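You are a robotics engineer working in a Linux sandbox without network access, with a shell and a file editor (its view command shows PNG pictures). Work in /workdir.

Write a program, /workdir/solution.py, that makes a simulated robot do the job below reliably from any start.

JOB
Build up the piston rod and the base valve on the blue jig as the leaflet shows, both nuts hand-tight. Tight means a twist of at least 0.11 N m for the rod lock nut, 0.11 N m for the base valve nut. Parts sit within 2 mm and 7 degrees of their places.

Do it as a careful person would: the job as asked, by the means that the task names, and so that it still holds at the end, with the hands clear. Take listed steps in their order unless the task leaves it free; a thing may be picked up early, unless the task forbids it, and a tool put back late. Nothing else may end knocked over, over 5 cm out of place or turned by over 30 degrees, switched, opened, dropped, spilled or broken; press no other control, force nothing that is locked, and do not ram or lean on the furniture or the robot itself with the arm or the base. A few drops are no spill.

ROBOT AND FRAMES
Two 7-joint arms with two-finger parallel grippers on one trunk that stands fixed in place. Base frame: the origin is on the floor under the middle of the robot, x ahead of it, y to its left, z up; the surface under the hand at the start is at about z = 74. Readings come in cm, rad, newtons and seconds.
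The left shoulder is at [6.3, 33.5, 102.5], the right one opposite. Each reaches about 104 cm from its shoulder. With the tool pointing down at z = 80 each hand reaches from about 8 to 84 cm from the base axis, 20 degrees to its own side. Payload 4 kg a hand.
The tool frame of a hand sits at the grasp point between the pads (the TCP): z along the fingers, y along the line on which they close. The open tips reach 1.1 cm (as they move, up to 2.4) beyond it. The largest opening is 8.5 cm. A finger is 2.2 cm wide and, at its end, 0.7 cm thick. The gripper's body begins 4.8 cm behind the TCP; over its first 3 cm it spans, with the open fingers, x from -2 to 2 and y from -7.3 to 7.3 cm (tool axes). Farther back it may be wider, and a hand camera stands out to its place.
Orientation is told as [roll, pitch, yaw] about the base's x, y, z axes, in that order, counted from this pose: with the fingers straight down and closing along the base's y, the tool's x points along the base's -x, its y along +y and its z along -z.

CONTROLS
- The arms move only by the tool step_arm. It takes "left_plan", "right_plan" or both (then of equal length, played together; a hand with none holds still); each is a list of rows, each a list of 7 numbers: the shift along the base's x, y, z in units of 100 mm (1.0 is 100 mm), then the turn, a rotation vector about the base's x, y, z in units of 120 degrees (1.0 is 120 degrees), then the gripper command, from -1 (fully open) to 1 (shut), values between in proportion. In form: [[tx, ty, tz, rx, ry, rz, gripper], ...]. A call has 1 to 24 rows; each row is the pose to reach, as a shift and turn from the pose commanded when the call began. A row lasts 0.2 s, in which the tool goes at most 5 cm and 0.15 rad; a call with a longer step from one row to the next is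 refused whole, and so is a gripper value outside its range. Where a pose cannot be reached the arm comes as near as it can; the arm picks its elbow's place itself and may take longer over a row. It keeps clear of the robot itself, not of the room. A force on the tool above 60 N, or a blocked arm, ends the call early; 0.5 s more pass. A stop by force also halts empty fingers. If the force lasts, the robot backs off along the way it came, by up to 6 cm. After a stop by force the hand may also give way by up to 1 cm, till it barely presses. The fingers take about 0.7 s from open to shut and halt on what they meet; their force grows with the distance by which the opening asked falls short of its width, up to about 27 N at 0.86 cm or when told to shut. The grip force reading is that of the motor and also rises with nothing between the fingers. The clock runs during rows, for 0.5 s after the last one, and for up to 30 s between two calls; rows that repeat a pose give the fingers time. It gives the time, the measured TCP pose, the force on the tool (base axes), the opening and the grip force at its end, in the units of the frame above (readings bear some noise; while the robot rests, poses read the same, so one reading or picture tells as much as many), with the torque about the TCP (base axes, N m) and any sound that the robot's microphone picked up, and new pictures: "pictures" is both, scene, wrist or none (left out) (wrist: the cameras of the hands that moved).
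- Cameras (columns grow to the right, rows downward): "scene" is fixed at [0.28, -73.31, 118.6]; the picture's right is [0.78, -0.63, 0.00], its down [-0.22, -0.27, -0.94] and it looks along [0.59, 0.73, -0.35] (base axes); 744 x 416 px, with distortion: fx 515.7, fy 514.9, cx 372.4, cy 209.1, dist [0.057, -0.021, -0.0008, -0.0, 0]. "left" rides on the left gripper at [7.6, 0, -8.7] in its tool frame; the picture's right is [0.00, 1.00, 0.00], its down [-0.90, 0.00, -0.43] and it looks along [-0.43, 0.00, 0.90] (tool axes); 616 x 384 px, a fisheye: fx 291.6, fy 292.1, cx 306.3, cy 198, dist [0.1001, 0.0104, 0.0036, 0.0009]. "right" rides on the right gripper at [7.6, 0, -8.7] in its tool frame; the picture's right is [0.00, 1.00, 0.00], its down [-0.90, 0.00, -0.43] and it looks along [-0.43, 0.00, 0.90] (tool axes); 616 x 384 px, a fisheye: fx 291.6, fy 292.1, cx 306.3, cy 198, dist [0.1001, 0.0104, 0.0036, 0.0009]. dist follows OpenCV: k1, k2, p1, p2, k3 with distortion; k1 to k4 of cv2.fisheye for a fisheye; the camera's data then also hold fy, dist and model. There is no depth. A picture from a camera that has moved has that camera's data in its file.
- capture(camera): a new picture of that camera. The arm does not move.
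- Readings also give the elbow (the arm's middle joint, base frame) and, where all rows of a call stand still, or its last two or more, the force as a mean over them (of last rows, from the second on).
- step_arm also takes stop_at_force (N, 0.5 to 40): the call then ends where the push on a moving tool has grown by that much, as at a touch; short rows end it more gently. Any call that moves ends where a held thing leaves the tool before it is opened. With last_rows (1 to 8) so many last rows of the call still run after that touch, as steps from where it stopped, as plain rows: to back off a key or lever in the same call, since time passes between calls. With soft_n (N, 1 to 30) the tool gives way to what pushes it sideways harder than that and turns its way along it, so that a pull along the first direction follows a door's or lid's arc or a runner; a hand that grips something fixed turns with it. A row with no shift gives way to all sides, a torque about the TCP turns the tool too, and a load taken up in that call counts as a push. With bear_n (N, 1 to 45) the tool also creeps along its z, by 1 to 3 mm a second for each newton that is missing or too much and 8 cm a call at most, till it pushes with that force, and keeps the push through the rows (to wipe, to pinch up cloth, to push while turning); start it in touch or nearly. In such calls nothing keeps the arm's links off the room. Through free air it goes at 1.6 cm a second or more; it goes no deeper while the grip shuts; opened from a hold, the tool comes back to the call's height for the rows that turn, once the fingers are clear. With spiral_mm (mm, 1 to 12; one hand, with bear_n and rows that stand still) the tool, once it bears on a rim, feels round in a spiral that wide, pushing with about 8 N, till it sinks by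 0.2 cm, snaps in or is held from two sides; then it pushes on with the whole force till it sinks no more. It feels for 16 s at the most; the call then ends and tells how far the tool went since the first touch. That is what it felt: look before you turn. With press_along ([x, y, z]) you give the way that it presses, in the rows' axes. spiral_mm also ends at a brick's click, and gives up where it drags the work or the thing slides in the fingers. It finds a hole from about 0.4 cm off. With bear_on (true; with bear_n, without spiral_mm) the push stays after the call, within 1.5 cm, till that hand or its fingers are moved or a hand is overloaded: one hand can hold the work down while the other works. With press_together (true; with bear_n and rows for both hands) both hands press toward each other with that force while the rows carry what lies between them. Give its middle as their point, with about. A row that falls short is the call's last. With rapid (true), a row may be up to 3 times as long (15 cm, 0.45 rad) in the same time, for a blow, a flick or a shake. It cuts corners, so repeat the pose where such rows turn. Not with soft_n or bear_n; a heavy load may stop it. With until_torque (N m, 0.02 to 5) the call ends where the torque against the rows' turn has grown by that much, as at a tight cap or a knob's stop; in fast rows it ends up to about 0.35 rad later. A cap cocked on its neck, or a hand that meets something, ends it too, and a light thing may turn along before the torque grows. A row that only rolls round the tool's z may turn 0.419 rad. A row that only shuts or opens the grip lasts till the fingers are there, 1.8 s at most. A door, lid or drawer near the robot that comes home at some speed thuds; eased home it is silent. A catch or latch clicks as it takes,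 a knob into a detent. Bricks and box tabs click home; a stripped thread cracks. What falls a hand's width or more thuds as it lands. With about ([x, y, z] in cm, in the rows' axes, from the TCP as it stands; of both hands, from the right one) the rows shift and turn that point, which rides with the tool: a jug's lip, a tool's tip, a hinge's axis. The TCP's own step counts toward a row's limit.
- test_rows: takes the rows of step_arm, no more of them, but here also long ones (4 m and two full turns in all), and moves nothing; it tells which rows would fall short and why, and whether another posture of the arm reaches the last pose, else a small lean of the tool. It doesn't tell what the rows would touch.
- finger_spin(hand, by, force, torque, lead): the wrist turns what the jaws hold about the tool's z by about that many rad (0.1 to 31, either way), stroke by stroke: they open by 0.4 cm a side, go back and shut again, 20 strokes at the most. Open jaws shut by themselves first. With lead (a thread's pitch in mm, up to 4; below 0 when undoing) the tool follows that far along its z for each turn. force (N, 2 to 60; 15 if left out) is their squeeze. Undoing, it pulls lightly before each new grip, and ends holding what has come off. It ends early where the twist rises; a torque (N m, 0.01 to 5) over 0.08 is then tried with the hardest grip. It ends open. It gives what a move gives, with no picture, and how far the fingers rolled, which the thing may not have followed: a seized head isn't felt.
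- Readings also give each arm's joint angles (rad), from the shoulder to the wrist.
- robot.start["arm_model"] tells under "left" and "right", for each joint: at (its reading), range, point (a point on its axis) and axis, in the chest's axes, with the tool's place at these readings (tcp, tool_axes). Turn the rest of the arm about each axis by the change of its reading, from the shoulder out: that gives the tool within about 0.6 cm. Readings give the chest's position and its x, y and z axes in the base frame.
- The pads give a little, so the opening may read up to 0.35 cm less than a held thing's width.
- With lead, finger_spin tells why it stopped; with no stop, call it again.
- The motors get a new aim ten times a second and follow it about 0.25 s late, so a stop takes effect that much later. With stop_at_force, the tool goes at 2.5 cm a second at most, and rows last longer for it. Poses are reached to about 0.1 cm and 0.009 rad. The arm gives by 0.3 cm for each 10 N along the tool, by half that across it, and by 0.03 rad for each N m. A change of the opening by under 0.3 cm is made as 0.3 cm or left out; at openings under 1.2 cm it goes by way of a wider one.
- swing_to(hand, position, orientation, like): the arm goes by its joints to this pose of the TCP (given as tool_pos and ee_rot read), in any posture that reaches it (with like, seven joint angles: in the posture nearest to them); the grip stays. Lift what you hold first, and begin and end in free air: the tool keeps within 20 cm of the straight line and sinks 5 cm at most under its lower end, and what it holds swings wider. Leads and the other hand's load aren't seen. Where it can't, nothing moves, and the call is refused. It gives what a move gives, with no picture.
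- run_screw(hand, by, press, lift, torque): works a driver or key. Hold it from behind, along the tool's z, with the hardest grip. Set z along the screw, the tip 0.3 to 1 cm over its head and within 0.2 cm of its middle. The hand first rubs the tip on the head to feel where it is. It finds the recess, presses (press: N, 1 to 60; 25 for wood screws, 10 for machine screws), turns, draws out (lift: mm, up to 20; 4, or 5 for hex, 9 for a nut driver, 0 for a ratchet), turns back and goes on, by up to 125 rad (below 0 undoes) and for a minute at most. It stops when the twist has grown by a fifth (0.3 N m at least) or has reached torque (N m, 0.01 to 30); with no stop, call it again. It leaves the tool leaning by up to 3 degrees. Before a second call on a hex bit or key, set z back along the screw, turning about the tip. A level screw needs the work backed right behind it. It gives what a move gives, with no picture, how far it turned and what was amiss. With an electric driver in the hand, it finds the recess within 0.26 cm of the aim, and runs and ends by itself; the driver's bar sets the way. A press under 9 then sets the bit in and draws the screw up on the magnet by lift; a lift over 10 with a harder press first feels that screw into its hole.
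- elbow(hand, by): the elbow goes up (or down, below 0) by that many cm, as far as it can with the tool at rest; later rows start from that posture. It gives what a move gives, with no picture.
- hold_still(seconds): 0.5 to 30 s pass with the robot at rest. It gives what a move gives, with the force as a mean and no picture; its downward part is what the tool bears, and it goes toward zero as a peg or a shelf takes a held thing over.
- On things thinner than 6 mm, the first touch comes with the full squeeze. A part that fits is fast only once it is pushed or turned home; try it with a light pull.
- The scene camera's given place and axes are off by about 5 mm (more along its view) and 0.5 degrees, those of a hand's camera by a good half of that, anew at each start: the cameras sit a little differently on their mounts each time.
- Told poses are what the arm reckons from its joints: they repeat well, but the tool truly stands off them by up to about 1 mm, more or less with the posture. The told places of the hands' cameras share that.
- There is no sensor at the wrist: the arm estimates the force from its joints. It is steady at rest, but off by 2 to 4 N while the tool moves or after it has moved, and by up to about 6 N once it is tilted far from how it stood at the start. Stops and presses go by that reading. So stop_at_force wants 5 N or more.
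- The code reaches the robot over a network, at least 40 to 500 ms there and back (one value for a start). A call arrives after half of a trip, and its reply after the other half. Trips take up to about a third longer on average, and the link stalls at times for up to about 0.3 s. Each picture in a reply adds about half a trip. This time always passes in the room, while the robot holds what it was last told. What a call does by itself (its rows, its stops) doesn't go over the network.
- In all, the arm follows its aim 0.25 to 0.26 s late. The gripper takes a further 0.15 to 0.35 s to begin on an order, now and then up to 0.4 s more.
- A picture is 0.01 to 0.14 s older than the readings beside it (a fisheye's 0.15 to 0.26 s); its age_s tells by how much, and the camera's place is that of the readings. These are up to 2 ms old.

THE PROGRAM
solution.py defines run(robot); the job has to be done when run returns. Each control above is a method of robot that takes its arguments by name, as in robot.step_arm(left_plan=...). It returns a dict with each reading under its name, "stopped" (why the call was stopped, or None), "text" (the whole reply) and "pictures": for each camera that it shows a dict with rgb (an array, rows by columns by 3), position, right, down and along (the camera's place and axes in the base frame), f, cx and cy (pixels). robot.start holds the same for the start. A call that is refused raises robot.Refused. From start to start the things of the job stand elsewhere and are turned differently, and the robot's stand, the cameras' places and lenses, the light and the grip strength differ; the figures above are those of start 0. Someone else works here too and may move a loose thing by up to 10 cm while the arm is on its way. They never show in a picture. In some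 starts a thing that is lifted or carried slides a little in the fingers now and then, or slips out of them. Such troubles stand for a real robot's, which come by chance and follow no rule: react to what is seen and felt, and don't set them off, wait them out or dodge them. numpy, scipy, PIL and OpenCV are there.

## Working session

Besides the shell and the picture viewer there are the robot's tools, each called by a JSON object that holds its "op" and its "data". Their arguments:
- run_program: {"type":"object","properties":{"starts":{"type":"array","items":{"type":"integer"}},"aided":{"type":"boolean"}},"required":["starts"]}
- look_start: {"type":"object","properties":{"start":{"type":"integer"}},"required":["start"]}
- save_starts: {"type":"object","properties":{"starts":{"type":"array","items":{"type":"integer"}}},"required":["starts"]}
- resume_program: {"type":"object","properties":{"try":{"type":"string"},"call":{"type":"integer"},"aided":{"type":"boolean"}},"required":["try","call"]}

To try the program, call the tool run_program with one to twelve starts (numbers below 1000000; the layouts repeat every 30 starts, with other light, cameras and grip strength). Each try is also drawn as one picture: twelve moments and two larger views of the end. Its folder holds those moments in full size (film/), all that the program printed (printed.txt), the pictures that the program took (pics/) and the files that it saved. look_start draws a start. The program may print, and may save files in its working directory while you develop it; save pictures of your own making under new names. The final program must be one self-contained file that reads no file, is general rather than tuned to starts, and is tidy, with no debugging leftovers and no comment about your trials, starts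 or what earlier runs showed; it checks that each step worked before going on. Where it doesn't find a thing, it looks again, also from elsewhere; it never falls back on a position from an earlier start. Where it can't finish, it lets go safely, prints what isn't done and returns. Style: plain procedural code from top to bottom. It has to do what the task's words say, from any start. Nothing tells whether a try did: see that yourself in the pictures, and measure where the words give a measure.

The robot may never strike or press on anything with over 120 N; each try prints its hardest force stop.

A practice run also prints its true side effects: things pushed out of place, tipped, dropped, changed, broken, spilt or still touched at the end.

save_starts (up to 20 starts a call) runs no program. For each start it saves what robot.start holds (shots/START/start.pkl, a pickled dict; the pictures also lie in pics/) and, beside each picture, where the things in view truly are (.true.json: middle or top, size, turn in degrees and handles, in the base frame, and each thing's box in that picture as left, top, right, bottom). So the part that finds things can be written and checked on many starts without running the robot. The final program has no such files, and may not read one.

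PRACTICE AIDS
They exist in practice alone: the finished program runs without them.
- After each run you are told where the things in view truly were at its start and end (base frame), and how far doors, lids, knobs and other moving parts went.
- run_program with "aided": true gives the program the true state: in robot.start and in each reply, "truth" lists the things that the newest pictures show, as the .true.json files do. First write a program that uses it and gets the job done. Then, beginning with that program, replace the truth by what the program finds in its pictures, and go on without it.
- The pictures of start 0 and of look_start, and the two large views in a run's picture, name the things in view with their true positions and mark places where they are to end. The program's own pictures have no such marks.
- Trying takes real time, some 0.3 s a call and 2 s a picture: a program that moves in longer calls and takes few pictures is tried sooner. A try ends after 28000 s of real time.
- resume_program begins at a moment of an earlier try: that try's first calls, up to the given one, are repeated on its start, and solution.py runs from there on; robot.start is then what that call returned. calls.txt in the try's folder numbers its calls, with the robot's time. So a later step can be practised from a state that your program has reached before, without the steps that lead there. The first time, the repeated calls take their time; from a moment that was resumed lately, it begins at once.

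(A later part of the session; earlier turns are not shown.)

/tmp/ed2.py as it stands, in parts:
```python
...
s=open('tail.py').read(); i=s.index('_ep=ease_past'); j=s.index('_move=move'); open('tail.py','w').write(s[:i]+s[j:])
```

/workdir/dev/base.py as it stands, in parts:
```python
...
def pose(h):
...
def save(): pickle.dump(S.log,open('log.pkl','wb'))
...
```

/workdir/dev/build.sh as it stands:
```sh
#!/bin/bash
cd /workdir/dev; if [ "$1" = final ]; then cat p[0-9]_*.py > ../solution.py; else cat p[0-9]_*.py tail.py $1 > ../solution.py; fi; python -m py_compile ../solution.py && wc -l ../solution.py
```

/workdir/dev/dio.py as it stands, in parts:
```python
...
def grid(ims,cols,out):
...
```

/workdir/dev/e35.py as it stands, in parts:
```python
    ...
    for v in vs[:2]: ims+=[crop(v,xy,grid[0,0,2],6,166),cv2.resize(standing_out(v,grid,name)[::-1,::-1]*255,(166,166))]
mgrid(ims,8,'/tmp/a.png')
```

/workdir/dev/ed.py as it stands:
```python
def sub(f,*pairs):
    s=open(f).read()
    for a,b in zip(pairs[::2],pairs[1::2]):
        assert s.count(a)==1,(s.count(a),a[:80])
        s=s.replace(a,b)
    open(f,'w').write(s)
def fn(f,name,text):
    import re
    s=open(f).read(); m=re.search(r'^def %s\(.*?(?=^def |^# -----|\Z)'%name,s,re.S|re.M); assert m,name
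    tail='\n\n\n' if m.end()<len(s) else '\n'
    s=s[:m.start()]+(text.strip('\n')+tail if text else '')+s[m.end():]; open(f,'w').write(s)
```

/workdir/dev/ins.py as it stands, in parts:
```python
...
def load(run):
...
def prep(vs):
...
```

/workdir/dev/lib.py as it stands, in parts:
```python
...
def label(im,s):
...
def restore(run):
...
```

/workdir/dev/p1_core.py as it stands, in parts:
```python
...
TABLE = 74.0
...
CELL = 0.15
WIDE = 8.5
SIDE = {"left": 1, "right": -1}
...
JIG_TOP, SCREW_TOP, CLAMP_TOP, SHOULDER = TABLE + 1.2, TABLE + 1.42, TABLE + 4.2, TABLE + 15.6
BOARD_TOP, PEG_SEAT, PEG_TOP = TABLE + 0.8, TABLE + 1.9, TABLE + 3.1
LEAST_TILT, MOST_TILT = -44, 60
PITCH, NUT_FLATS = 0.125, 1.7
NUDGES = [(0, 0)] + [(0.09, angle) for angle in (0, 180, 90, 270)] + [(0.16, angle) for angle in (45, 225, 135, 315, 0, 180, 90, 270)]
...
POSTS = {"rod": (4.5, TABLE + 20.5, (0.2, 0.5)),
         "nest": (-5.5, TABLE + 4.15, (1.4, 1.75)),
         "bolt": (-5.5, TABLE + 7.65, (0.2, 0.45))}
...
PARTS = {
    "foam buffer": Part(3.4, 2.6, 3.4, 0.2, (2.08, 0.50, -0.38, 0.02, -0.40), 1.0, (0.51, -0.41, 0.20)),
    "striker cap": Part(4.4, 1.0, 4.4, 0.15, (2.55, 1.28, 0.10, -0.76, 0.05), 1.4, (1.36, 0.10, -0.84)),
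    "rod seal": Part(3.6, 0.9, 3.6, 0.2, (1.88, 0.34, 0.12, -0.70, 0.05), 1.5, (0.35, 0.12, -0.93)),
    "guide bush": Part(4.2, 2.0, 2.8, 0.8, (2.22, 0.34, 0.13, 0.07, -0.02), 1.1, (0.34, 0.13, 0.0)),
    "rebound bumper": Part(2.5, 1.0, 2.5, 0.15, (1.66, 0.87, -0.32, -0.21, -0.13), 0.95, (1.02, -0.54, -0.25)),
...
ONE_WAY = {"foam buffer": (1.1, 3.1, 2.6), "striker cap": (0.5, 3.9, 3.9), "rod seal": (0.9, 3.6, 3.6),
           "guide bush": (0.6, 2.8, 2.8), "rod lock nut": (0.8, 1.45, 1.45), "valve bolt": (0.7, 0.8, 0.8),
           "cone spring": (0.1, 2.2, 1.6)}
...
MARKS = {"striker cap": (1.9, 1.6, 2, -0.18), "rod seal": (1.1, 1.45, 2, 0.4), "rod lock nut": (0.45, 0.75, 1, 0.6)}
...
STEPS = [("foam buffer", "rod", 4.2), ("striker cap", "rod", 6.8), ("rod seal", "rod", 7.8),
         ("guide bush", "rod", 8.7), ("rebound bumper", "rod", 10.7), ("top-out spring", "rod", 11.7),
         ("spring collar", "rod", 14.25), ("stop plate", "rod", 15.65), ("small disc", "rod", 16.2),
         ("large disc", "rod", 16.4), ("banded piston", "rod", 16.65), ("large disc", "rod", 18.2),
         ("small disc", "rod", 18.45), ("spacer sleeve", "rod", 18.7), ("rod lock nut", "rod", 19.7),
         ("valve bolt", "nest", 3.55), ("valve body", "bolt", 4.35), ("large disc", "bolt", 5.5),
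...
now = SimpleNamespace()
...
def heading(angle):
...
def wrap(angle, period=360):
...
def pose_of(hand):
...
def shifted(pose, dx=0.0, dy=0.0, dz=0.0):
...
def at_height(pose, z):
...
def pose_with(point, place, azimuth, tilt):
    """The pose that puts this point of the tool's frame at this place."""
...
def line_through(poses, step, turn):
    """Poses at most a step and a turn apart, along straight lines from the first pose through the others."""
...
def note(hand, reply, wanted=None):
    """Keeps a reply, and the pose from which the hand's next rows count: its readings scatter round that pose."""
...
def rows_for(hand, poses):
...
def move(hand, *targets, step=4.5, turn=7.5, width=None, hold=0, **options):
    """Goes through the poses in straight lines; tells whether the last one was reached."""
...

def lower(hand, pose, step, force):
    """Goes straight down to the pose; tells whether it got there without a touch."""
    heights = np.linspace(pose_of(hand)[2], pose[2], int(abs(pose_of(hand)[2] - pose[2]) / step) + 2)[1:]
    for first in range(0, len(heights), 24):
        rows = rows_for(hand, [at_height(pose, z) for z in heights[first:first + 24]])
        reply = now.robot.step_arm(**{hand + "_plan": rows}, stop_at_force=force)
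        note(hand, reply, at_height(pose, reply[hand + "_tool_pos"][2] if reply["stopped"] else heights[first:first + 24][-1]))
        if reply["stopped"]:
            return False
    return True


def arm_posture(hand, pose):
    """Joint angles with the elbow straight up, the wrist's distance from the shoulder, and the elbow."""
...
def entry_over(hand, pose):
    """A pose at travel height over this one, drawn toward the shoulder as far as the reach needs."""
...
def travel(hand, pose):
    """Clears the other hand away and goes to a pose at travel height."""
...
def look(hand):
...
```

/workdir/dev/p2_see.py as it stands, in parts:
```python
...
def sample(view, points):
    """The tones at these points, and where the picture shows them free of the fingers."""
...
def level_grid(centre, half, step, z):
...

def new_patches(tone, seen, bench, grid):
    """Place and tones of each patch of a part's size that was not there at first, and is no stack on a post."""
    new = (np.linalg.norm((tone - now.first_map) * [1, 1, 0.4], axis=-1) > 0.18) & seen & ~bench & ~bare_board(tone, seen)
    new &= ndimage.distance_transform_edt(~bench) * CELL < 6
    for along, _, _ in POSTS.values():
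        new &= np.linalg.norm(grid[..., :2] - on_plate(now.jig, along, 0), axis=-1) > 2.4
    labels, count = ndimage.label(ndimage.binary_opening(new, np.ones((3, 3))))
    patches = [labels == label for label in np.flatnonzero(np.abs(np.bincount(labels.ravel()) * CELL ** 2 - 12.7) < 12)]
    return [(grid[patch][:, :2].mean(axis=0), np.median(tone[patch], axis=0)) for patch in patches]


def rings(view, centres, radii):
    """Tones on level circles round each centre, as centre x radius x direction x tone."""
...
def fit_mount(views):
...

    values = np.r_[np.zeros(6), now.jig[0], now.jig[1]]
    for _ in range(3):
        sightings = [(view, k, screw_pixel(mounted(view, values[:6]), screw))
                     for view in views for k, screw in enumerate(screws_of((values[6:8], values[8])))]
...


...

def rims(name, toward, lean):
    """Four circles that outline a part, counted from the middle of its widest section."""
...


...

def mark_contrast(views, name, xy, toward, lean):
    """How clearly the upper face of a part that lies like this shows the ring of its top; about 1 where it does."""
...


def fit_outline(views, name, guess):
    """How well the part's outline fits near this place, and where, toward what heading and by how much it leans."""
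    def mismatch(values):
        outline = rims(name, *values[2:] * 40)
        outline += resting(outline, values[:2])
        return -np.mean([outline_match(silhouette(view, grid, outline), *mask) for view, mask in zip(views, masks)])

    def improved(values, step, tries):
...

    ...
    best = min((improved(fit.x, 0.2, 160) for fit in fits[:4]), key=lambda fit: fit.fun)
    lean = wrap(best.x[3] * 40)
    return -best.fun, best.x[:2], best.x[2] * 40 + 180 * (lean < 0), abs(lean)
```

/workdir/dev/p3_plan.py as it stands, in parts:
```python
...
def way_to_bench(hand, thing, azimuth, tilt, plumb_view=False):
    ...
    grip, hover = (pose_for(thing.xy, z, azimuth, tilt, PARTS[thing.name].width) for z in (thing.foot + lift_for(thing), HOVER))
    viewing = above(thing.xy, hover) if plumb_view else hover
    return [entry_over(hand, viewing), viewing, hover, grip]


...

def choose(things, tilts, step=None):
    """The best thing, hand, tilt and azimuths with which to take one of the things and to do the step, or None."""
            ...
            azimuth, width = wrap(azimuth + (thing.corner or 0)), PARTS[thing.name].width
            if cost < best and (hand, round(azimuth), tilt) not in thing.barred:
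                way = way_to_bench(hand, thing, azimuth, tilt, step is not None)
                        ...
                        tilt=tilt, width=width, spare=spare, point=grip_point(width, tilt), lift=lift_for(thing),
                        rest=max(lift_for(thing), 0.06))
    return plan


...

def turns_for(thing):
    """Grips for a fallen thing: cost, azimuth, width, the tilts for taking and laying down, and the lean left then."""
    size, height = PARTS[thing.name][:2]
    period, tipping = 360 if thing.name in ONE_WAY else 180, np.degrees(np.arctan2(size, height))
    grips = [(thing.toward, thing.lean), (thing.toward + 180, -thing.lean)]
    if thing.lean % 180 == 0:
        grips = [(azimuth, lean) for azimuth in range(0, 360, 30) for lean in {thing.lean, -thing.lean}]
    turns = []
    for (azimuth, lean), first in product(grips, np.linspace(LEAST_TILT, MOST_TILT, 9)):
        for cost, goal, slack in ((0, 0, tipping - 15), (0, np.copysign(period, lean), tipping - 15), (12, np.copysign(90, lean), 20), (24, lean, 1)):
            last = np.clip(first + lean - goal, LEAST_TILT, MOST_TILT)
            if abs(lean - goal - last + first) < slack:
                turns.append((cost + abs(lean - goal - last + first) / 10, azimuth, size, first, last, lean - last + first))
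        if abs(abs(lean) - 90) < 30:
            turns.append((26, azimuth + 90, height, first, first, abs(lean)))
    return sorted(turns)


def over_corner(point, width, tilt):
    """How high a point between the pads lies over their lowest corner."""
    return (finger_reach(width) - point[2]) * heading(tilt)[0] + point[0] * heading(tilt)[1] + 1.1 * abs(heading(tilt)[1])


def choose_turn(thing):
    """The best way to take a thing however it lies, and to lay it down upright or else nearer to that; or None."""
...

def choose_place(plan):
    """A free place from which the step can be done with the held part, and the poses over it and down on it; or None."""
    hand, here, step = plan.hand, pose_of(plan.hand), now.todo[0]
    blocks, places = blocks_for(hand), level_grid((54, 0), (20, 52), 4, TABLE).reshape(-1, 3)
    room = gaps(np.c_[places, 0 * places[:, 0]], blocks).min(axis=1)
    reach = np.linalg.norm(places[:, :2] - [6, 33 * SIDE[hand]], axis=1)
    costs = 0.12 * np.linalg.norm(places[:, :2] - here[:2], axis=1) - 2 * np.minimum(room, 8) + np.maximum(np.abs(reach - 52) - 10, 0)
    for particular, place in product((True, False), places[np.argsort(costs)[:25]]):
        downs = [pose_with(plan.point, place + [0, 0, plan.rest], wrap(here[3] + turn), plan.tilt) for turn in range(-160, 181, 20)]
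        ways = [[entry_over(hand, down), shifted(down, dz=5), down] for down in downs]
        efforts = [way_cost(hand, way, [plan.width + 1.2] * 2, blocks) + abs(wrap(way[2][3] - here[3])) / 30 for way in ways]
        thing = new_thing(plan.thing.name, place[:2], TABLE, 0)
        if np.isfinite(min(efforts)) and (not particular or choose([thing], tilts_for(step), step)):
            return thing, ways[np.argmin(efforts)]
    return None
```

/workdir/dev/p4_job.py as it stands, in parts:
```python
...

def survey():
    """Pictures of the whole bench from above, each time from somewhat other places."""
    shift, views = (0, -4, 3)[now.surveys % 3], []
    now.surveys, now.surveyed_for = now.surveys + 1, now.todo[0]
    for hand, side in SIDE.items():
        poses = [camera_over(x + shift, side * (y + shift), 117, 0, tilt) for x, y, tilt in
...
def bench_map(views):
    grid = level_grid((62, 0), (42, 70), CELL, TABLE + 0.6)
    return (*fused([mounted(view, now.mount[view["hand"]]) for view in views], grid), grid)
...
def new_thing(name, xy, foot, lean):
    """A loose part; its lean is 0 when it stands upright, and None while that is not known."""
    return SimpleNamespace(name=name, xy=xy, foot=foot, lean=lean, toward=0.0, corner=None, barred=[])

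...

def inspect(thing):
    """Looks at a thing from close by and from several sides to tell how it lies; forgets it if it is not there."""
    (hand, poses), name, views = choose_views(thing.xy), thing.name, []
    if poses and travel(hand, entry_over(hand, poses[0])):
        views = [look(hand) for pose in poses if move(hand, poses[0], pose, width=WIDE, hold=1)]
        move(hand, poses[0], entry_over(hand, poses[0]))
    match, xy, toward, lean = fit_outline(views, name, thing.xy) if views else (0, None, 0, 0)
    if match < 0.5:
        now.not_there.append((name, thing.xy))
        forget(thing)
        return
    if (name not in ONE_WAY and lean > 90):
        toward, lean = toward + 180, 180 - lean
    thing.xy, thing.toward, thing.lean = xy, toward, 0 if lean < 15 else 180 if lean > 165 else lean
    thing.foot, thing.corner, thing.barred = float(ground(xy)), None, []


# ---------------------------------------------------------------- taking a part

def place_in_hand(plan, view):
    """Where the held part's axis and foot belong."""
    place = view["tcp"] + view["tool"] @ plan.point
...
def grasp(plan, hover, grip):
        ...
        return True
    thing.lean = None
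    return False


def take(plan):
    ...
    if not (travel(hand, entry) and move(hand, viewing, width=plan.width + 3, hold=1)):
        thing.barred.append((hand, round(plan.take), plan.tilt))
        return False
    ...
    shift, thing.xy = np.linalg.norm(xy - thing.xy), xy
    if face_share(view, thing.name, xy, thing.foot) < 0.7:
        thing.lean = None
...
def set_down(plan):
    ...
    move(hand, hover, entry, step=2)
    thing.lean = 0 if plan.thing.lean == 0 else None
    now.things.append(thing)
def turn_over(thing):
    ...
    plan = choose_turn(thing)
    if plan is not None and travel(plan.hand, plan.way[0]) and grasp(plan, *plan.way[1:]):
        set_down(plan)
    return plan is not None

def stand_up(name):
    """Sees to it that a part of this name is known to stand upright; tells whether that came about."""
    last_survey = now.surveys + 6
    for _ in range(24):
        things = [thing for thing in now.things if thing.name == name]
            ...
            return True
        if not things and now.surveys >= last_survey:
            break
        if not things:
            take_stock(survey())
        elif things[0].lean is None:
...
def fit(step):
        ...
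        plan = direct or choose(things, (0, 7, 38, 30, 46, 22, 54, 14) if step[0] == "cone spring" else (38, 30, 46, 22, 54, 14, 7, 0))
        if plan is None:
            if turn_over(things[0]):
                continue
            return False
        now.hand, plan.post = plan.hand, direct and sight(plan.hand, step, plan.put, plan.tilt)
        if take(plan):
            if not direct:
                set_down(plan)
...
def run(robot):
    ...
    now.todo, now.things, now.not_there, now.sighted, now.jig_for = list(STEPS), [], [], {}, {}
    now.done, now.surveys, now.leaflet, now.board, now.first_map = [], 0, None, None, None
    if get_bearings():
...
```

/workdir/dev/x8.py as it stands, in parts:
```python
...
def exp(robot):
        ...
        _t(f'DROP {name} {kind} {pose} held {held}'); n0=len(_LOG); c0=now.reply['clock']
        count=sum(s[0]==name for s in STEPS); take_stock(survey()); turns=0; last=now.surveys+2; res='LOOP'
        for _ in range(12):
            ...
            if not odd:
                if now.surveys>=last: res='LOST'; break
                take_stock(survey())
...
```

```bash
cd /workdir/dev; cat > /tmp/ed1.py <<'E'
from ed import *
sub('p1_core.py','LEAST_TILT, MOST_TILT = -44, 60\n','')
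fn('p1_core.py','lower','''
def lower(hand, pose, step, force):
    """Goes straight down to the pose; tells whether it got there without a touch."""
    over = at_height(pose, pose_of(hand)[2])
    path = line_through([pose_of(hand), over], 3, 5)[:-1] + line_through([over, pose], step, 5)
    for first in range(0, len(path), 24):
        part = path[first:first + 24]
        reply = now.robot.step_arm(**{hand + "_plan": rows_for(hand, part)}, stop_at_force=force)
        note(hand, reply, at_height(pose, reply[hand + "_tool_pos"][2]) if reply["stopped"] else part[-1])
        if reply["stopped"]:
            return False
    return True
''')
fn('p2_see.py','mark_contrast','''
def shows_mark(views, name, xy):
    """Whether a part that lies flat shows the ring of its top."""
    (ring, plain, channel, contrast), foot = MARKS[name], float(ground(xy))
    centres = [[*part_centre(view, name, xy, foot, 0.36), foot + PARTS[name].height] for view in views]
    tone = np.mean([rings(view, centre, (ring, plain))[0, ..., channel] for view, centre in zip(views, centres)], axis=(0, 2))
    return (tone[0] - tone[1]) / contrast > 0.45
''')
sub('p2_see.py','''    """How well the part's outline fits near this place, and where, toward what heading and by how much it leans."""
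    def mismatch(values):
        outline = rims(name, *values[2:] * 40)
        outline += resting(outline, values[:2])
        return -np.mean([outline_match(silhouette(view, grid, outline), *mask) for view, mask in zip(views, masks)])
''','''    """Where the part lies near this place, toward what heading and by how much it leans; None if it is not there."""
    def shapes(values):
        outline = rims(name, *values[2:] * 40)
        outline += resting(outline, values[:2])
        return [silhouette(view, grid, outline) for view in views]

    def mismatch(values):
        return -np.mean([outline_match(shape, *mask) for shape, mask in zip(shapes(values), masks)])
''','''    lean = wrap(best.x[3] * 40)
    return -best.fun, best.x[:2], best.x[2] * 40 + 180 * (lean < 0), abs(lean)''','''    tone = np.median(np.vstack([sample(view, grid)[0][shape > 0] for view, shape in zip(views, shapes(best.x))]), axis=0)
    if best.fun > -0.43 or not np.linalg.norm((tone - PARTS[name].spot[1:4]) * [1, 1, 0.5]) < 0.36:
        return None
    return best.x[:2], *leaning(*best.x[2:] * 40)''','''def rims(''','''def leaning(toward, lean):
    """The same lie, told with a lean between 0 and 180."""
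    return wrap(toward + 180 * (wrap(lean) < 0)), abs(wrap(lean))


def rims(''')
fn('p2_see.py','new_patches','''
def new_patches(tone, seen, bench, grid):
    """Place and tones of each patch of a part's size on the bench that was not there at first, and is no stack on a post."""
    top = cv2.fillConvexPoly(np.zeros(bench.shape, np.uint8), cv2.convexHull(np.argwhere(bench)[:, ::-1].astype(np.int32)), 1)
    new = (np.linalg.norm((tone - now.first_map) * [1, 1, 0.4], axis=-1) > 0.14) & seen & ~bench & ~bare_board(tone, seen)
    new &= (top > 0) & (ndimage.distance_transform_edt(~bench) * CELL < 6)
    for along, _, _ in POSTS.values():
        new &= np.linalg.norm(grid[..., :2] - on_plate(now.jig, along, 0), axis=-1) > 2.4
    labels, count = ndimage.label(ndimage.binary_opening(new, np.ones((3, 3))))
    patches = [labels == label for label in np.flatnonzero(np.abs(np.bincount(labels.ravel()) * CELL ** 2 - 12.7) < 12)]
    return [(grid[patch][:, :2].mean(axis=0), np.median(tone[patch], axis=0)) for patch in patches]
''')
sub('p3_plan.py','''    viewing = above(thing.xy, hover) if plumb_view else hover''','''    viewing = above(thing.xy, hover) if plumb_view or thing.name == "cone spring" else hover''',
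'''            if cost < best and (hand, round(azimuth), tilt) not in thing.barred:''','''            if cost < best and not is_barred(thing, hand, azimuth, tilt):''',
'''def choose(things''','''def is_barred(thing, hand, azimuth, tilt):
    """Whether a grip like this one has failed before."""
    return any(hand == other and abs(wrap(azimuth - pose[3])) < 25 and abs(tilt - pose[4]) < 10 for other, pose in thing.barred)


def choose(things''')
fn('p3_plan.py','turns_for','''
def turns_for(thing):
    """Ways to turn a fallen thing: cost, azimuth, width, the tilts for taking it and for laying it down,
    its lean as it is let go, and how it then comes to lie, counted from the hand's azimuth."""
    size, height = PARTS[thing.name][:2]
    period, slack = 360 if thing.name in ONE_WAY else 180, 0.9 * np.degrees(np.arctan2(size, height)) - 8
    grips = [(thing.toward, thing.lean), (thing.toward + 180, -thing.lean)]
    if thing.lean % 180 == 0:
        grips = [(azimuth, lean) for azimuth in range(0, 360, 30) for lean in {thing.lean, -thing.lean}]
    turns = set()
    for (azimuth, lean), first, most in product(grips, range(-52, 69, 8), (40, 52, 60, 68)):
        goals = (0, 0, slack), (0, np.copysign(period, lean), slack), (12, np.copysign(90, lean), 10), (24, lean, 1)
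        for cost, goal, allowed in goals:
            last = np.clip(first + lean - goal, 8 - most, 8 + most)
            left = lean - last + first
            if abs(left - goal) < allowed:
                turns.add((cost + 4 * (abs(left - goal) / allowed) ** 2, azimuth, size, first, last, left, (0, goal % period)))
        if abs(abs(lean) - 90) < 30:
            turns.add((26, azimuth + 90, height, first, first, abs(lean), (-90, lean)))
    return sorted(turns)
''')
fn('p3_plan.py','over_corner','''
def headroom(point, width, tilt):
    """How high over the ground a point between the pads has to be for the pads' corners and the hand to stay above it."""
    body, (cos, sin) = hand_spheres(width)[:18], heading(tilt)
    corner = (finger_reach(width) - point[2]) * cos + point[0] * sin + 1.1 * abs(sin)
    return max(corner, (body[:, 3] + 0.5 + (body[:, 2] - point[2]) * cos - (body[:, 0] - point[0]) * sin).max())
''')
fn('p3_plan.py','choose_turn','''
def choose_turn(thing, best=np.inf):
    """The best way to take a thing however it lies, and to lay it down upright or else nearer to that; or None."""
    plan, blocks = None, {hand: blocks_for(hand, thing) for hand in SIDE}
    middle = resting(rims(thing.name, thing.toward, thing.lean), thing.xy)
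    room = middle[2] - ground(thing.xy) - 0.1
    for (effort, azimuth, width, first, last, lean, lie), hand in product(turns_for(thing), SIDE):
        if effort >= best or is_barred(thing, hand, azimuth, first) or np.isinf(strain(hand, pose_for(thing.xy, middle[2], azimuth, first, 2))):
            continue
        depth = -rims(thing.name, 0, lean)[..., 2].min()
        for back, aside, spare in product((1, 0.5, 0.2), (0, -0.45, 0.45, -0.85, 0.85), (1.1, 0.6)):
            point = np.array([aside, 0, finger_reach(width) - back])
            rest = max(headroom(point, width, last), depth) + 0.1
            cost = effort + 4 * (rest - depth) + abs(aside) + 0.2 / back + 3 * (spare < 1)
            if cost < best and headroom(point, width, first) < room:
                grip = pose_with(point, middle, wrap(azimuth), first)
                way = [entry_over(hand, grip), shifted(grip, dz=5), grip]
                cost += way_cost(hand, way, [width + spare] * 2, blocks[hand])
                if cost < best:
                    best, plan = cost, SimpleNamespace(thing=thing, hand=hand, way=way, tilt=last, width=width, spare=spare,
                                                       point=point, lift=None, rest=rest, lie=lie)
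    return plan
''')
sub('p3_plan.py','rest=max(lift_for(thing), 0.06))','rest=max(lift_for(thing), 0.06), lie=(0, 0))')
fn('p3_plan.py','choose_place','''
def choose_place(plan):
    """Where to lay the held part so that the work can go on from there: the thing as it will lie and the way to it, or None."""
    hand, here, step = plan.hand, pose_of(plan.hand), now.todo[0]
    blocks, places = blocks_for(hand), level_grid((54, 0), (20, 52), 4, TABLE).reshape(-1, 3)
    room = gaps(np.c_[places, 0 * places[:, 0]], blocks).min(axis=1)
    reach = np.linalg.norm(places[:, :2] - [6, 33 * SIDE[hand]], axis=1)
    costs = 0.12 * np.linalg.norm(places[:, :2] - here[:2], axis=1) - 2 * np.minimum(room, 9) + np.maximum(np.abs(reach - 52) - 10, 0)
    fallback = None
    for place in places[np.argsort(costs)[:40]]:
        downs = [pose_with(plan.point, place + [0, 0, plan.rest], wrap(here[3] + turn), plan.tilt) for turn in range(-160, 181, 20)]
        ways = [[entry_over(hand, down), shifted(down, dz=5), down] for down in downs]
        efforts = np.array([way_cost(hand, way, [plan.width + 1.2] * 2, blocks) + abs(wrap(way[2][3] - here[3])) / 30 for way in ways])
        for index in np.argsort(efforts)[:min(np.isfinite(efforts).sum(), 6 if plan.lie[1] else 1)]:
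            thing = new_thing(plan.thing.name, place[:2], TABLE, 0)
            thing.toward, thing.lean = leaning(downs[index][3] + plan.lie[0], plan.lie[1])
            if choose([thing], tilts_for(step), step) if thing.lean == 0 else choose_turn(thing, 12 + 12 * (thing.lean > 135)):
                return thing, ways[index]
            fallback = fallback or (thing, ways[index])
    return fallback
''')
sub('p4_job.py','''def survey():
    """Pictures of the whole bench from above, each time from somewhat other places."""
    shift, views = (0, -4, 3)[now.surveys % 3], []
    now.surveys, now.surveyed_for = now.surveys + 1, now.todo[0]
''','''def survey(shift=0):
    """Pictures of the whole bench from above, from the same places as at first unless a shift is given."""
    shift, views, now.surveyed_for = now.vantage + shift, [], now.todo[0]
''','level_grid((62, 0), (42, 70), CELL','level_grid((56, 0), (48, 70), CELL',
'''    for _ in range(3):
        views = survey()''','''    for now.vantage in (0, -4, 3):
        views = survey()''',
'corner=None, barred=[])','corner=None, barred=[], inspected=False)',
'''    last_survey = now.surveys + 6
''','''    shifts = [0, -4, 0, 3, 0, 0]
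''','not things and now.surveys >= last_survey','not things and not shifts','''        if not things:
            take_stock(survey())''','''        if not things:
            take_stock(survey(shifts.pop(0)))''',
'now.done, now.surveys, now.leaflet, now.board, now.first_map = [], 0, None','now.done, now.leaflet, now.board, now.first_map = [], None',
'thing.barred.append((hand, round(plan.take), plan.tilt))','thing.barred.append((hand, viewing))',
'thing.foot) < 0.7:','thing.foot) < (0.35 if thing.inspected else 0.7):',
'''    thing.lean = None
    return False
''','''    thing.lean = None
    thing.barred.append((hand, grip))
    return False
''','''    if plan is not None and travel(plan.hand, plan.way[0]) and grasp(plan, *plan.way[1:]):
        set_down(plan)
    return plan is not None''','''    if plan is None:
        return False
    if not travel(plan.hand, plan.way[0]):
        thing.barred.append((plan.hand, plan.way[0]))
    elif grasp(plan, *plan.way[1:]):
        set_down(plan)
    return True''')
fn('p4_job.py','inspect','''
def inspect(thing):
    """Looks at a thing from close by and from several sides to tell how it lies; forgets it if it is not there."""
    (hand, poses), name, views = choose_views(thing.xy), thing.name, []
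    if poses and len(thing.barred) < 4 and travel(hand, entry_over(hand, poses[0])):
        views = [look(hand) for pose in poses if move(hand, poses[0], pose, width=WIDE, hold=1)]
        move(hand, poses[0], entry_over(hand, poses[0]))
    lie = fit_outline(views, name, thing.xy) if views else None
    if lie is None:
        now.not_there.append((name, thing.xy))
        forget(thing)
        return
    xy, toward, lean = lie
    if lean > (135 if name in MARKS else 180 if name in ONE_WAY else 90):
        toward, lean = toward + 180, 180 - lean
    if lean < 15 or lean > 165:
        lean = 0 if lean < 15 and (name not in MARKS or shows_mark(views, name, xy)) else 180
    if np.linalg.norm(xy - thing.xy) > 0.5:
        thing.barred = []
    thing.xy, thing.foot, thing.toward, thing.lean, thing.corner, thing.inspected = xy, float(ground(xy)), toward, lean, None, True
''')
E
PYTHONPATH=. python /tmp/ed1.py; cat > e39.py <<'E'
from ins import *
D=load('033')
for ids,name in (((16,28,36,43),'striker cap'),((18,56),'rod seal'),((21,34,79,44),'rod lock nut')):
    for i in ids:
        vs=prep(D[i][2]); xy,to,lean=fit_outline(vs,name,vs[0]['target'][1]); print(i,shows_mark(vs,name,xy),end='; ')
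restore('033_start268'); print(hand_spheres(2)[16:19])
import lib
for name,xy,to,lean in (('valve bolt',(58.42,-1.76),9,99),('valve bolt',(46,0),9,99),('striker cap',(45,-10),0,180),('rod seal',(45,-10),0,180),('foam buffer',(45,-10),0,180),('guide bush',(45,-10),0,180),('guide bush',(45,-10),70,116),('cone spring',(45,-10),0,180),('cone spring',(45,-10),200,104),('rod lock nut',(45,-10),0,180),('base valve nut',(45,-10),120,90),('large disc',(45,-10),20,52),('top-out spring',(45,-10),20,90)):
    keep=list(now.things); now.things=[t for t in now.things if t.name!=name]; now.todo=[s for s in STEPS if s[0]==name]
    th=new_thing(name,np.array(xy,float),TABLE,lean); th.toward=to; print(name,lean,end=': ')
    for _ in range(4):
        t=time.time(); p=choose_turn(th); t1=time.time()
        if p is None: print('none'); break
        lib.pose_of=lambda h:p.way[1]; r=choose_place(p)
        print(f'[{p.hand[0]} az{p.way[2][3]:.0f} {p.way[2][4]:.0f}->{p.tilt:.0f} pt{p.point[::2]} rest {p.rest:.1f} lie {p.lie} {t1-t:.1f}s {time.time()-t1:.1f}s]',end=' ')
        if r is None: print('noplace'); break
        th=r[0]; print(th.xy,'%.0f'%th.toward,end=' ')
        if th.lean==0: print(); break
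    now.things=keep
E
python e39.py
```

```text
16 False; 28 True; 36 True; 43 True; 18 False; 56 True; 21 True; 34 True; 79 True; 44 False; [[  6.8    1.07 -15.3    2.2 ]
 [  6.8    3.2  -15.3    2.2 ]
 [ -0.8   -1.35   2.13   0.45]]
valve bolt 99: [r az9 4->13 pt[0.   1.94] rest 1.1 lie (0, np.float64(90.0)) 0.8s 0.3s] [ 46. -12.] 9 [r az9 -20->60 pt[-0.45  2.24] rest 0.8 lie (0, 0) 0.3s 1.0s] [ 46. -12.] -11 
valve bolt 99: [l az9 -20->68 pt[0.   1.94] rest 2.1 lie (0, 0) 0.3s 1.0s] [42. -8.] -11 
striker cap 180: [r az150 -44->76 pt[0.45 2.01] rest 4.1 lie (0, np.float64(0.0)) 4.2s 0.9s] [38. -4.] -50 
rod seal 180: [l az-30 44->-46 pt[-0.85  2.12] rest 1.9 lie (0, np.float64(270.0)) 3.9s 0.7s] [38. -8.] -130 [l az-130 -28->48 pt[-0.45  1.82] rest 1.0 lie (0, 0) 0.6s 0.9s] [38. -8.] -90 
foam buffer 180: [l az-30 44->-46 pt[0.   1.34] rest 1.8 lie (0, np.float64(270.0)) 2.1s 0.5s] [38. -8.] -130 [l az-130 -20->60 pt[-0.45  1.84] rest 0.9 lie (0, 0) 0.4s 0.9s] [38. -8.] -90 
guide bush 180: [l az-30 44->-46 pt[0.   1.24] rest 2.2 lie (0, np.float64(270.0)) 2.1s 0.6s] [38. -8.] -130 [l az-130 -28->48 pt[-0.45  1.74] rest 0.9 lie (0, 0) 0.6s 0.9s] [38. -8.] -90 
guide bush 116: [r az70 -12->60 pt[0.85 2.04] rest 1.9 lie (0, 0) 4.3s 0.9s] [38. -4.] 90 
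cone spring 180: [l az-30 44->-46 pt[0.   2.23] rest 1.2 lie (0, np.float64(270.0)) 2.1s 0.4s] [38. -8.] -130 [l az-130 -12->60 pt[-0.85  1.93] rest 0.6 lie (0, 0) 0.4s 0.8s] [38. -8.] -90 
cone spring 104: [l az-160 -20->60 pt[-0.85  2.23] rest 0.6 lie (0, 0) 0.4s 0.8s] [ 42. -16.] -80 
rod lock nut 180: [l az0 60->-30 pt[-0.45  2.24] rest 1.1 lie (0, np.float64(270.0)) 1.9s 0.5s] [38. -8.] -160 [l az-160 -20->60 pt[-0.45  2.24] rest 0.8 lie (0, 0) 0.4s 0.3s] [38. -8.] -80 
base valve nut 90: [l az-60 36->-32 pt[0.   2.24] rest 0.9 lie (0, 0) 0.9s 0.3s] [38. -8.] -120 
large disc 52: [r az20 12->48 pt[-0.85  1.9 ] rest 0.6 lie (0, 0) 0.9s 0.8s] [38. -4.] 0 
top-out spring 90: [l az-160 -28->62 pt[0.   1.92] rest 1.4 lie (0, np.float64(0.0)) 0.5s 0.8s] [ 42. -16.] -80 
```

```bash
cd /workdir/dev; cat > /tmp/ed1.py <<'E'
from ed import *
sub('p3_plan.py','cost = effort + 4 * (rest - depth) +','cost = effort + (2 + 4 * height / size) * (rest - depth) +',
'''    plan, blocks = None, {hand: blocks_for(hand, thing) for hand in SIDE}
''','''    (size, height), plan, blocks = PARTS[thing.name][:2], None, {hand: blocks_for(hand, thing) for hand in SIDE}
''')
sub('p4_job.py','thing.lean = 0 if plan.thing.lean == 0 else None','thing.lean = None if plan.lift is None else 0')
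sub('x8.py','now.done, now.surveys, now.leaflet, now.board, now.first_map = [], 0, None','now.done, now.leaflet, now.board, now.first_map = [], None','last=now.surveys+2;','shifts=[0,-4];','if now.surveys>=last:','if not shifts:','''                take_stock(survey())''','''                take_stock(survey(shifts.pop(0)))''')
E
PYTHONPATH=. python /tmp/ed1.py; cat > e40.py <<'E'
from lib import *
from multiprocessing import Pool
def f(d):
    V=views(d); S=[v for v in V if v['tag']=='survey']; S=[S[i:i+12] for i in range(0,len(S),12)]; restore(d.split('/')[-1]); old={t.name:t.xy for t in now.things}; ol=now.leaflet; ob=now.board
    now.mount=V[-1].get('mount') or {h:np.zeros(6) for h in SIDE}; now.things=[]; now.not_there=[]; now.first_map=now.leaflet=now.board=None
    take_stock(S[0]); out=f'{d[-3:]} n{len(now.things)} leaf {np.abs(np.subtract(ol,now.leaflet)).max():.1f} board {np.abs(ob[0]-now.board[0]).max():.1f} moved '+str([t.name for t in now.things if 'disc' not in t.name and np.linalg.norm(t.xy-old[t.name])>1])
    if '033' in d:
      for k,s in enumerate(S[1:],1):
        if k%3: continue
        tone,seen,grid=bench_map(s); bench=bare_bench(tone,seen); sp=[xy for xy,_ in small_things(tone,seen,bench,grid)]
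        out+=f'\n   {k} '+' '.join(f'({x[0]:.0f},{x[1]:.0f}){"J" if ground(x)==JIG_TOP else "B" if ground(x)==BOARD_TOP else ""}' for x,_ in new_patches(tone,seen,bench,grid) if min(np.linalg.norm(x-y) for y in sp)>1.8)
      if d[-3:] in('272',): tone,seen,grid=bench_map(S[9]); Image.fromarray(np.clip(np.hstack([(np.exp(np.dstack([tone[...,2]+tone[...,0]-.4,tone[...,2],tone[...,2]+tone[...,1]-.1]))*140*seen[...,None])[::-1,::-1]]),0,255).astype(np.uint8)).save('/tmp/a.png')
    return out
with Pool(2) as p:
    for o in p.map(f,sorted(glob.glob('/workdir/runs/033_*')+glob.glob('/workdir/runs/032_*'))): print(o)
E
OMP_NUM_THREADS=1 python e40.py
```

```text
265 n20 leaf 0.0 board 0.0 moved []
266 n20 leaf 0.0 board 0.0 moved []
267 n20 leaf 0.0 board 0.0 moved []
268 n20 leaf 0.0 board 0.0 moved []
   3 (57,6)J
   6 (62,-10)B
269 n20 leaf 0.0 board 0.0 moved []
   3 
   6 (66,-20)B
270 n20 leaf 0.0 board 0.0 moved []
   3 
   6 
271 n20 leaf 0.0 board 0.0 moved []
   3 (65,-32)B (69,-38)B
   6 (65,-32)B (69,-38)B
   9 (64,-12)J (65,-32)B (69,-38)B
   12 (61,-19)J (64,-12)J (65,-32)B (69,-38)B
272 n20 leaf 0.0 board 0.0 moved []
   3 (68,-25)B
   6 (68,-25)B
   9 (68,-25)B
   12 (68,-25)B (75,-35)B (75,-31)B (76,-33)B
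273 n20 leaf 0.0 board 0.0 moved []
   3 (55,-1) (63,-37)B
   6 (63,-37)B
   9 (64,-36)B
```

View /tmp/a.png

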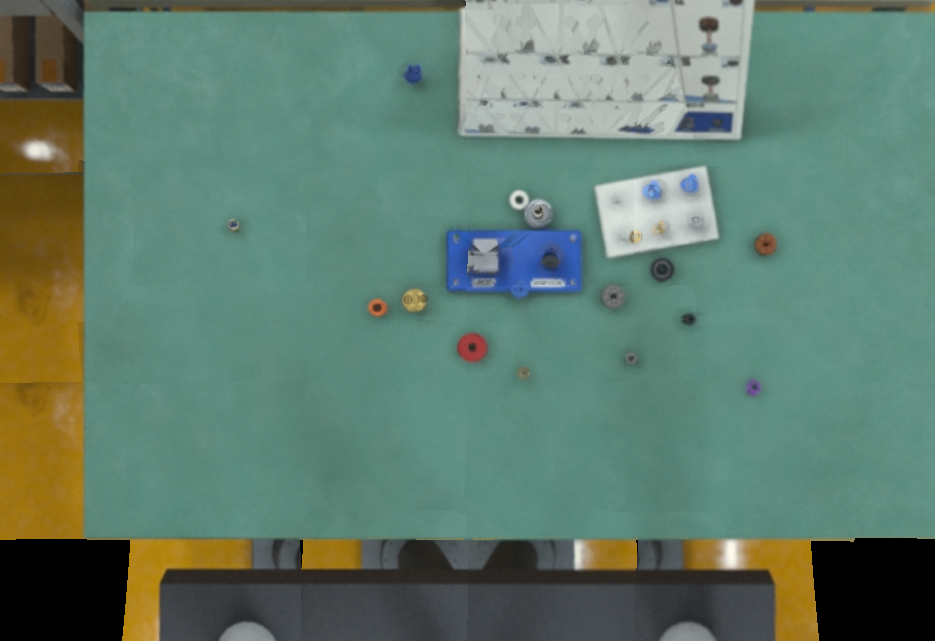

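```bash
cd /workdir/dev; cat > /tmp/ed1.py <<'E'
from ed import *
sub('p4_job.py','level_grid((56, 0), (48, 70), CELL','level_grid((62, 0), (42, 70), CELL')
sub('p2_see.py','''    patches = [labels == label for label in np.flatnonzero(np.abs(np.bincount(labels.ravel()) * CELL ** 2 - 12.7) < 12)]
''','''    areas = np.bincount(labels.ravel()) * CELL ** 2
    patches = [labels == label for label in np.flatnonzero((areas > 0.35) & (areas < 25))]
''','labels, count = ndimage.label(ndimage.binary_opening(new','labels, _ = ndimage.label(ndimage.binary_opening(new')
E
PYTHONPATH=. python /tmp/ed1.py; OMP_NUM_THREADS=1 python e40.py | grep -v moved | tr '\n' ';' | tr -s ' '; ./build.sh
```

```text
 3 (57,6)J (58,15)J (75,33); 6 (62,-10)B; 3 ; 6 (66,-20)B; 3 ; 6 ; 3 (65,-32)B (69,-38)B; 6 (65,-32)B (69,-38)B; 9 (64,-12)J (65,-32)B (69,-38)B; 12 (61,-19)J (64,-12)J (65,-32)B (69,-38)B; 3 (68,-25)B; 6 (68,-25)B; 9 (62,-8)J (68,-25)B; 12 (62,-8)J (68,-25)B (75,-35)B (75,-31)B (76,-33)B; 3 (55,-1) (56,-10)J (56,-1)J (62,-40)B (63,-37)B; 6 (56,-9)J (56,-1)J (62,-40)B (63,-37)B; 9 (56,-1)J (57,-9)J (62,-40)B (64,-36)B;1386 ../solution.py
```

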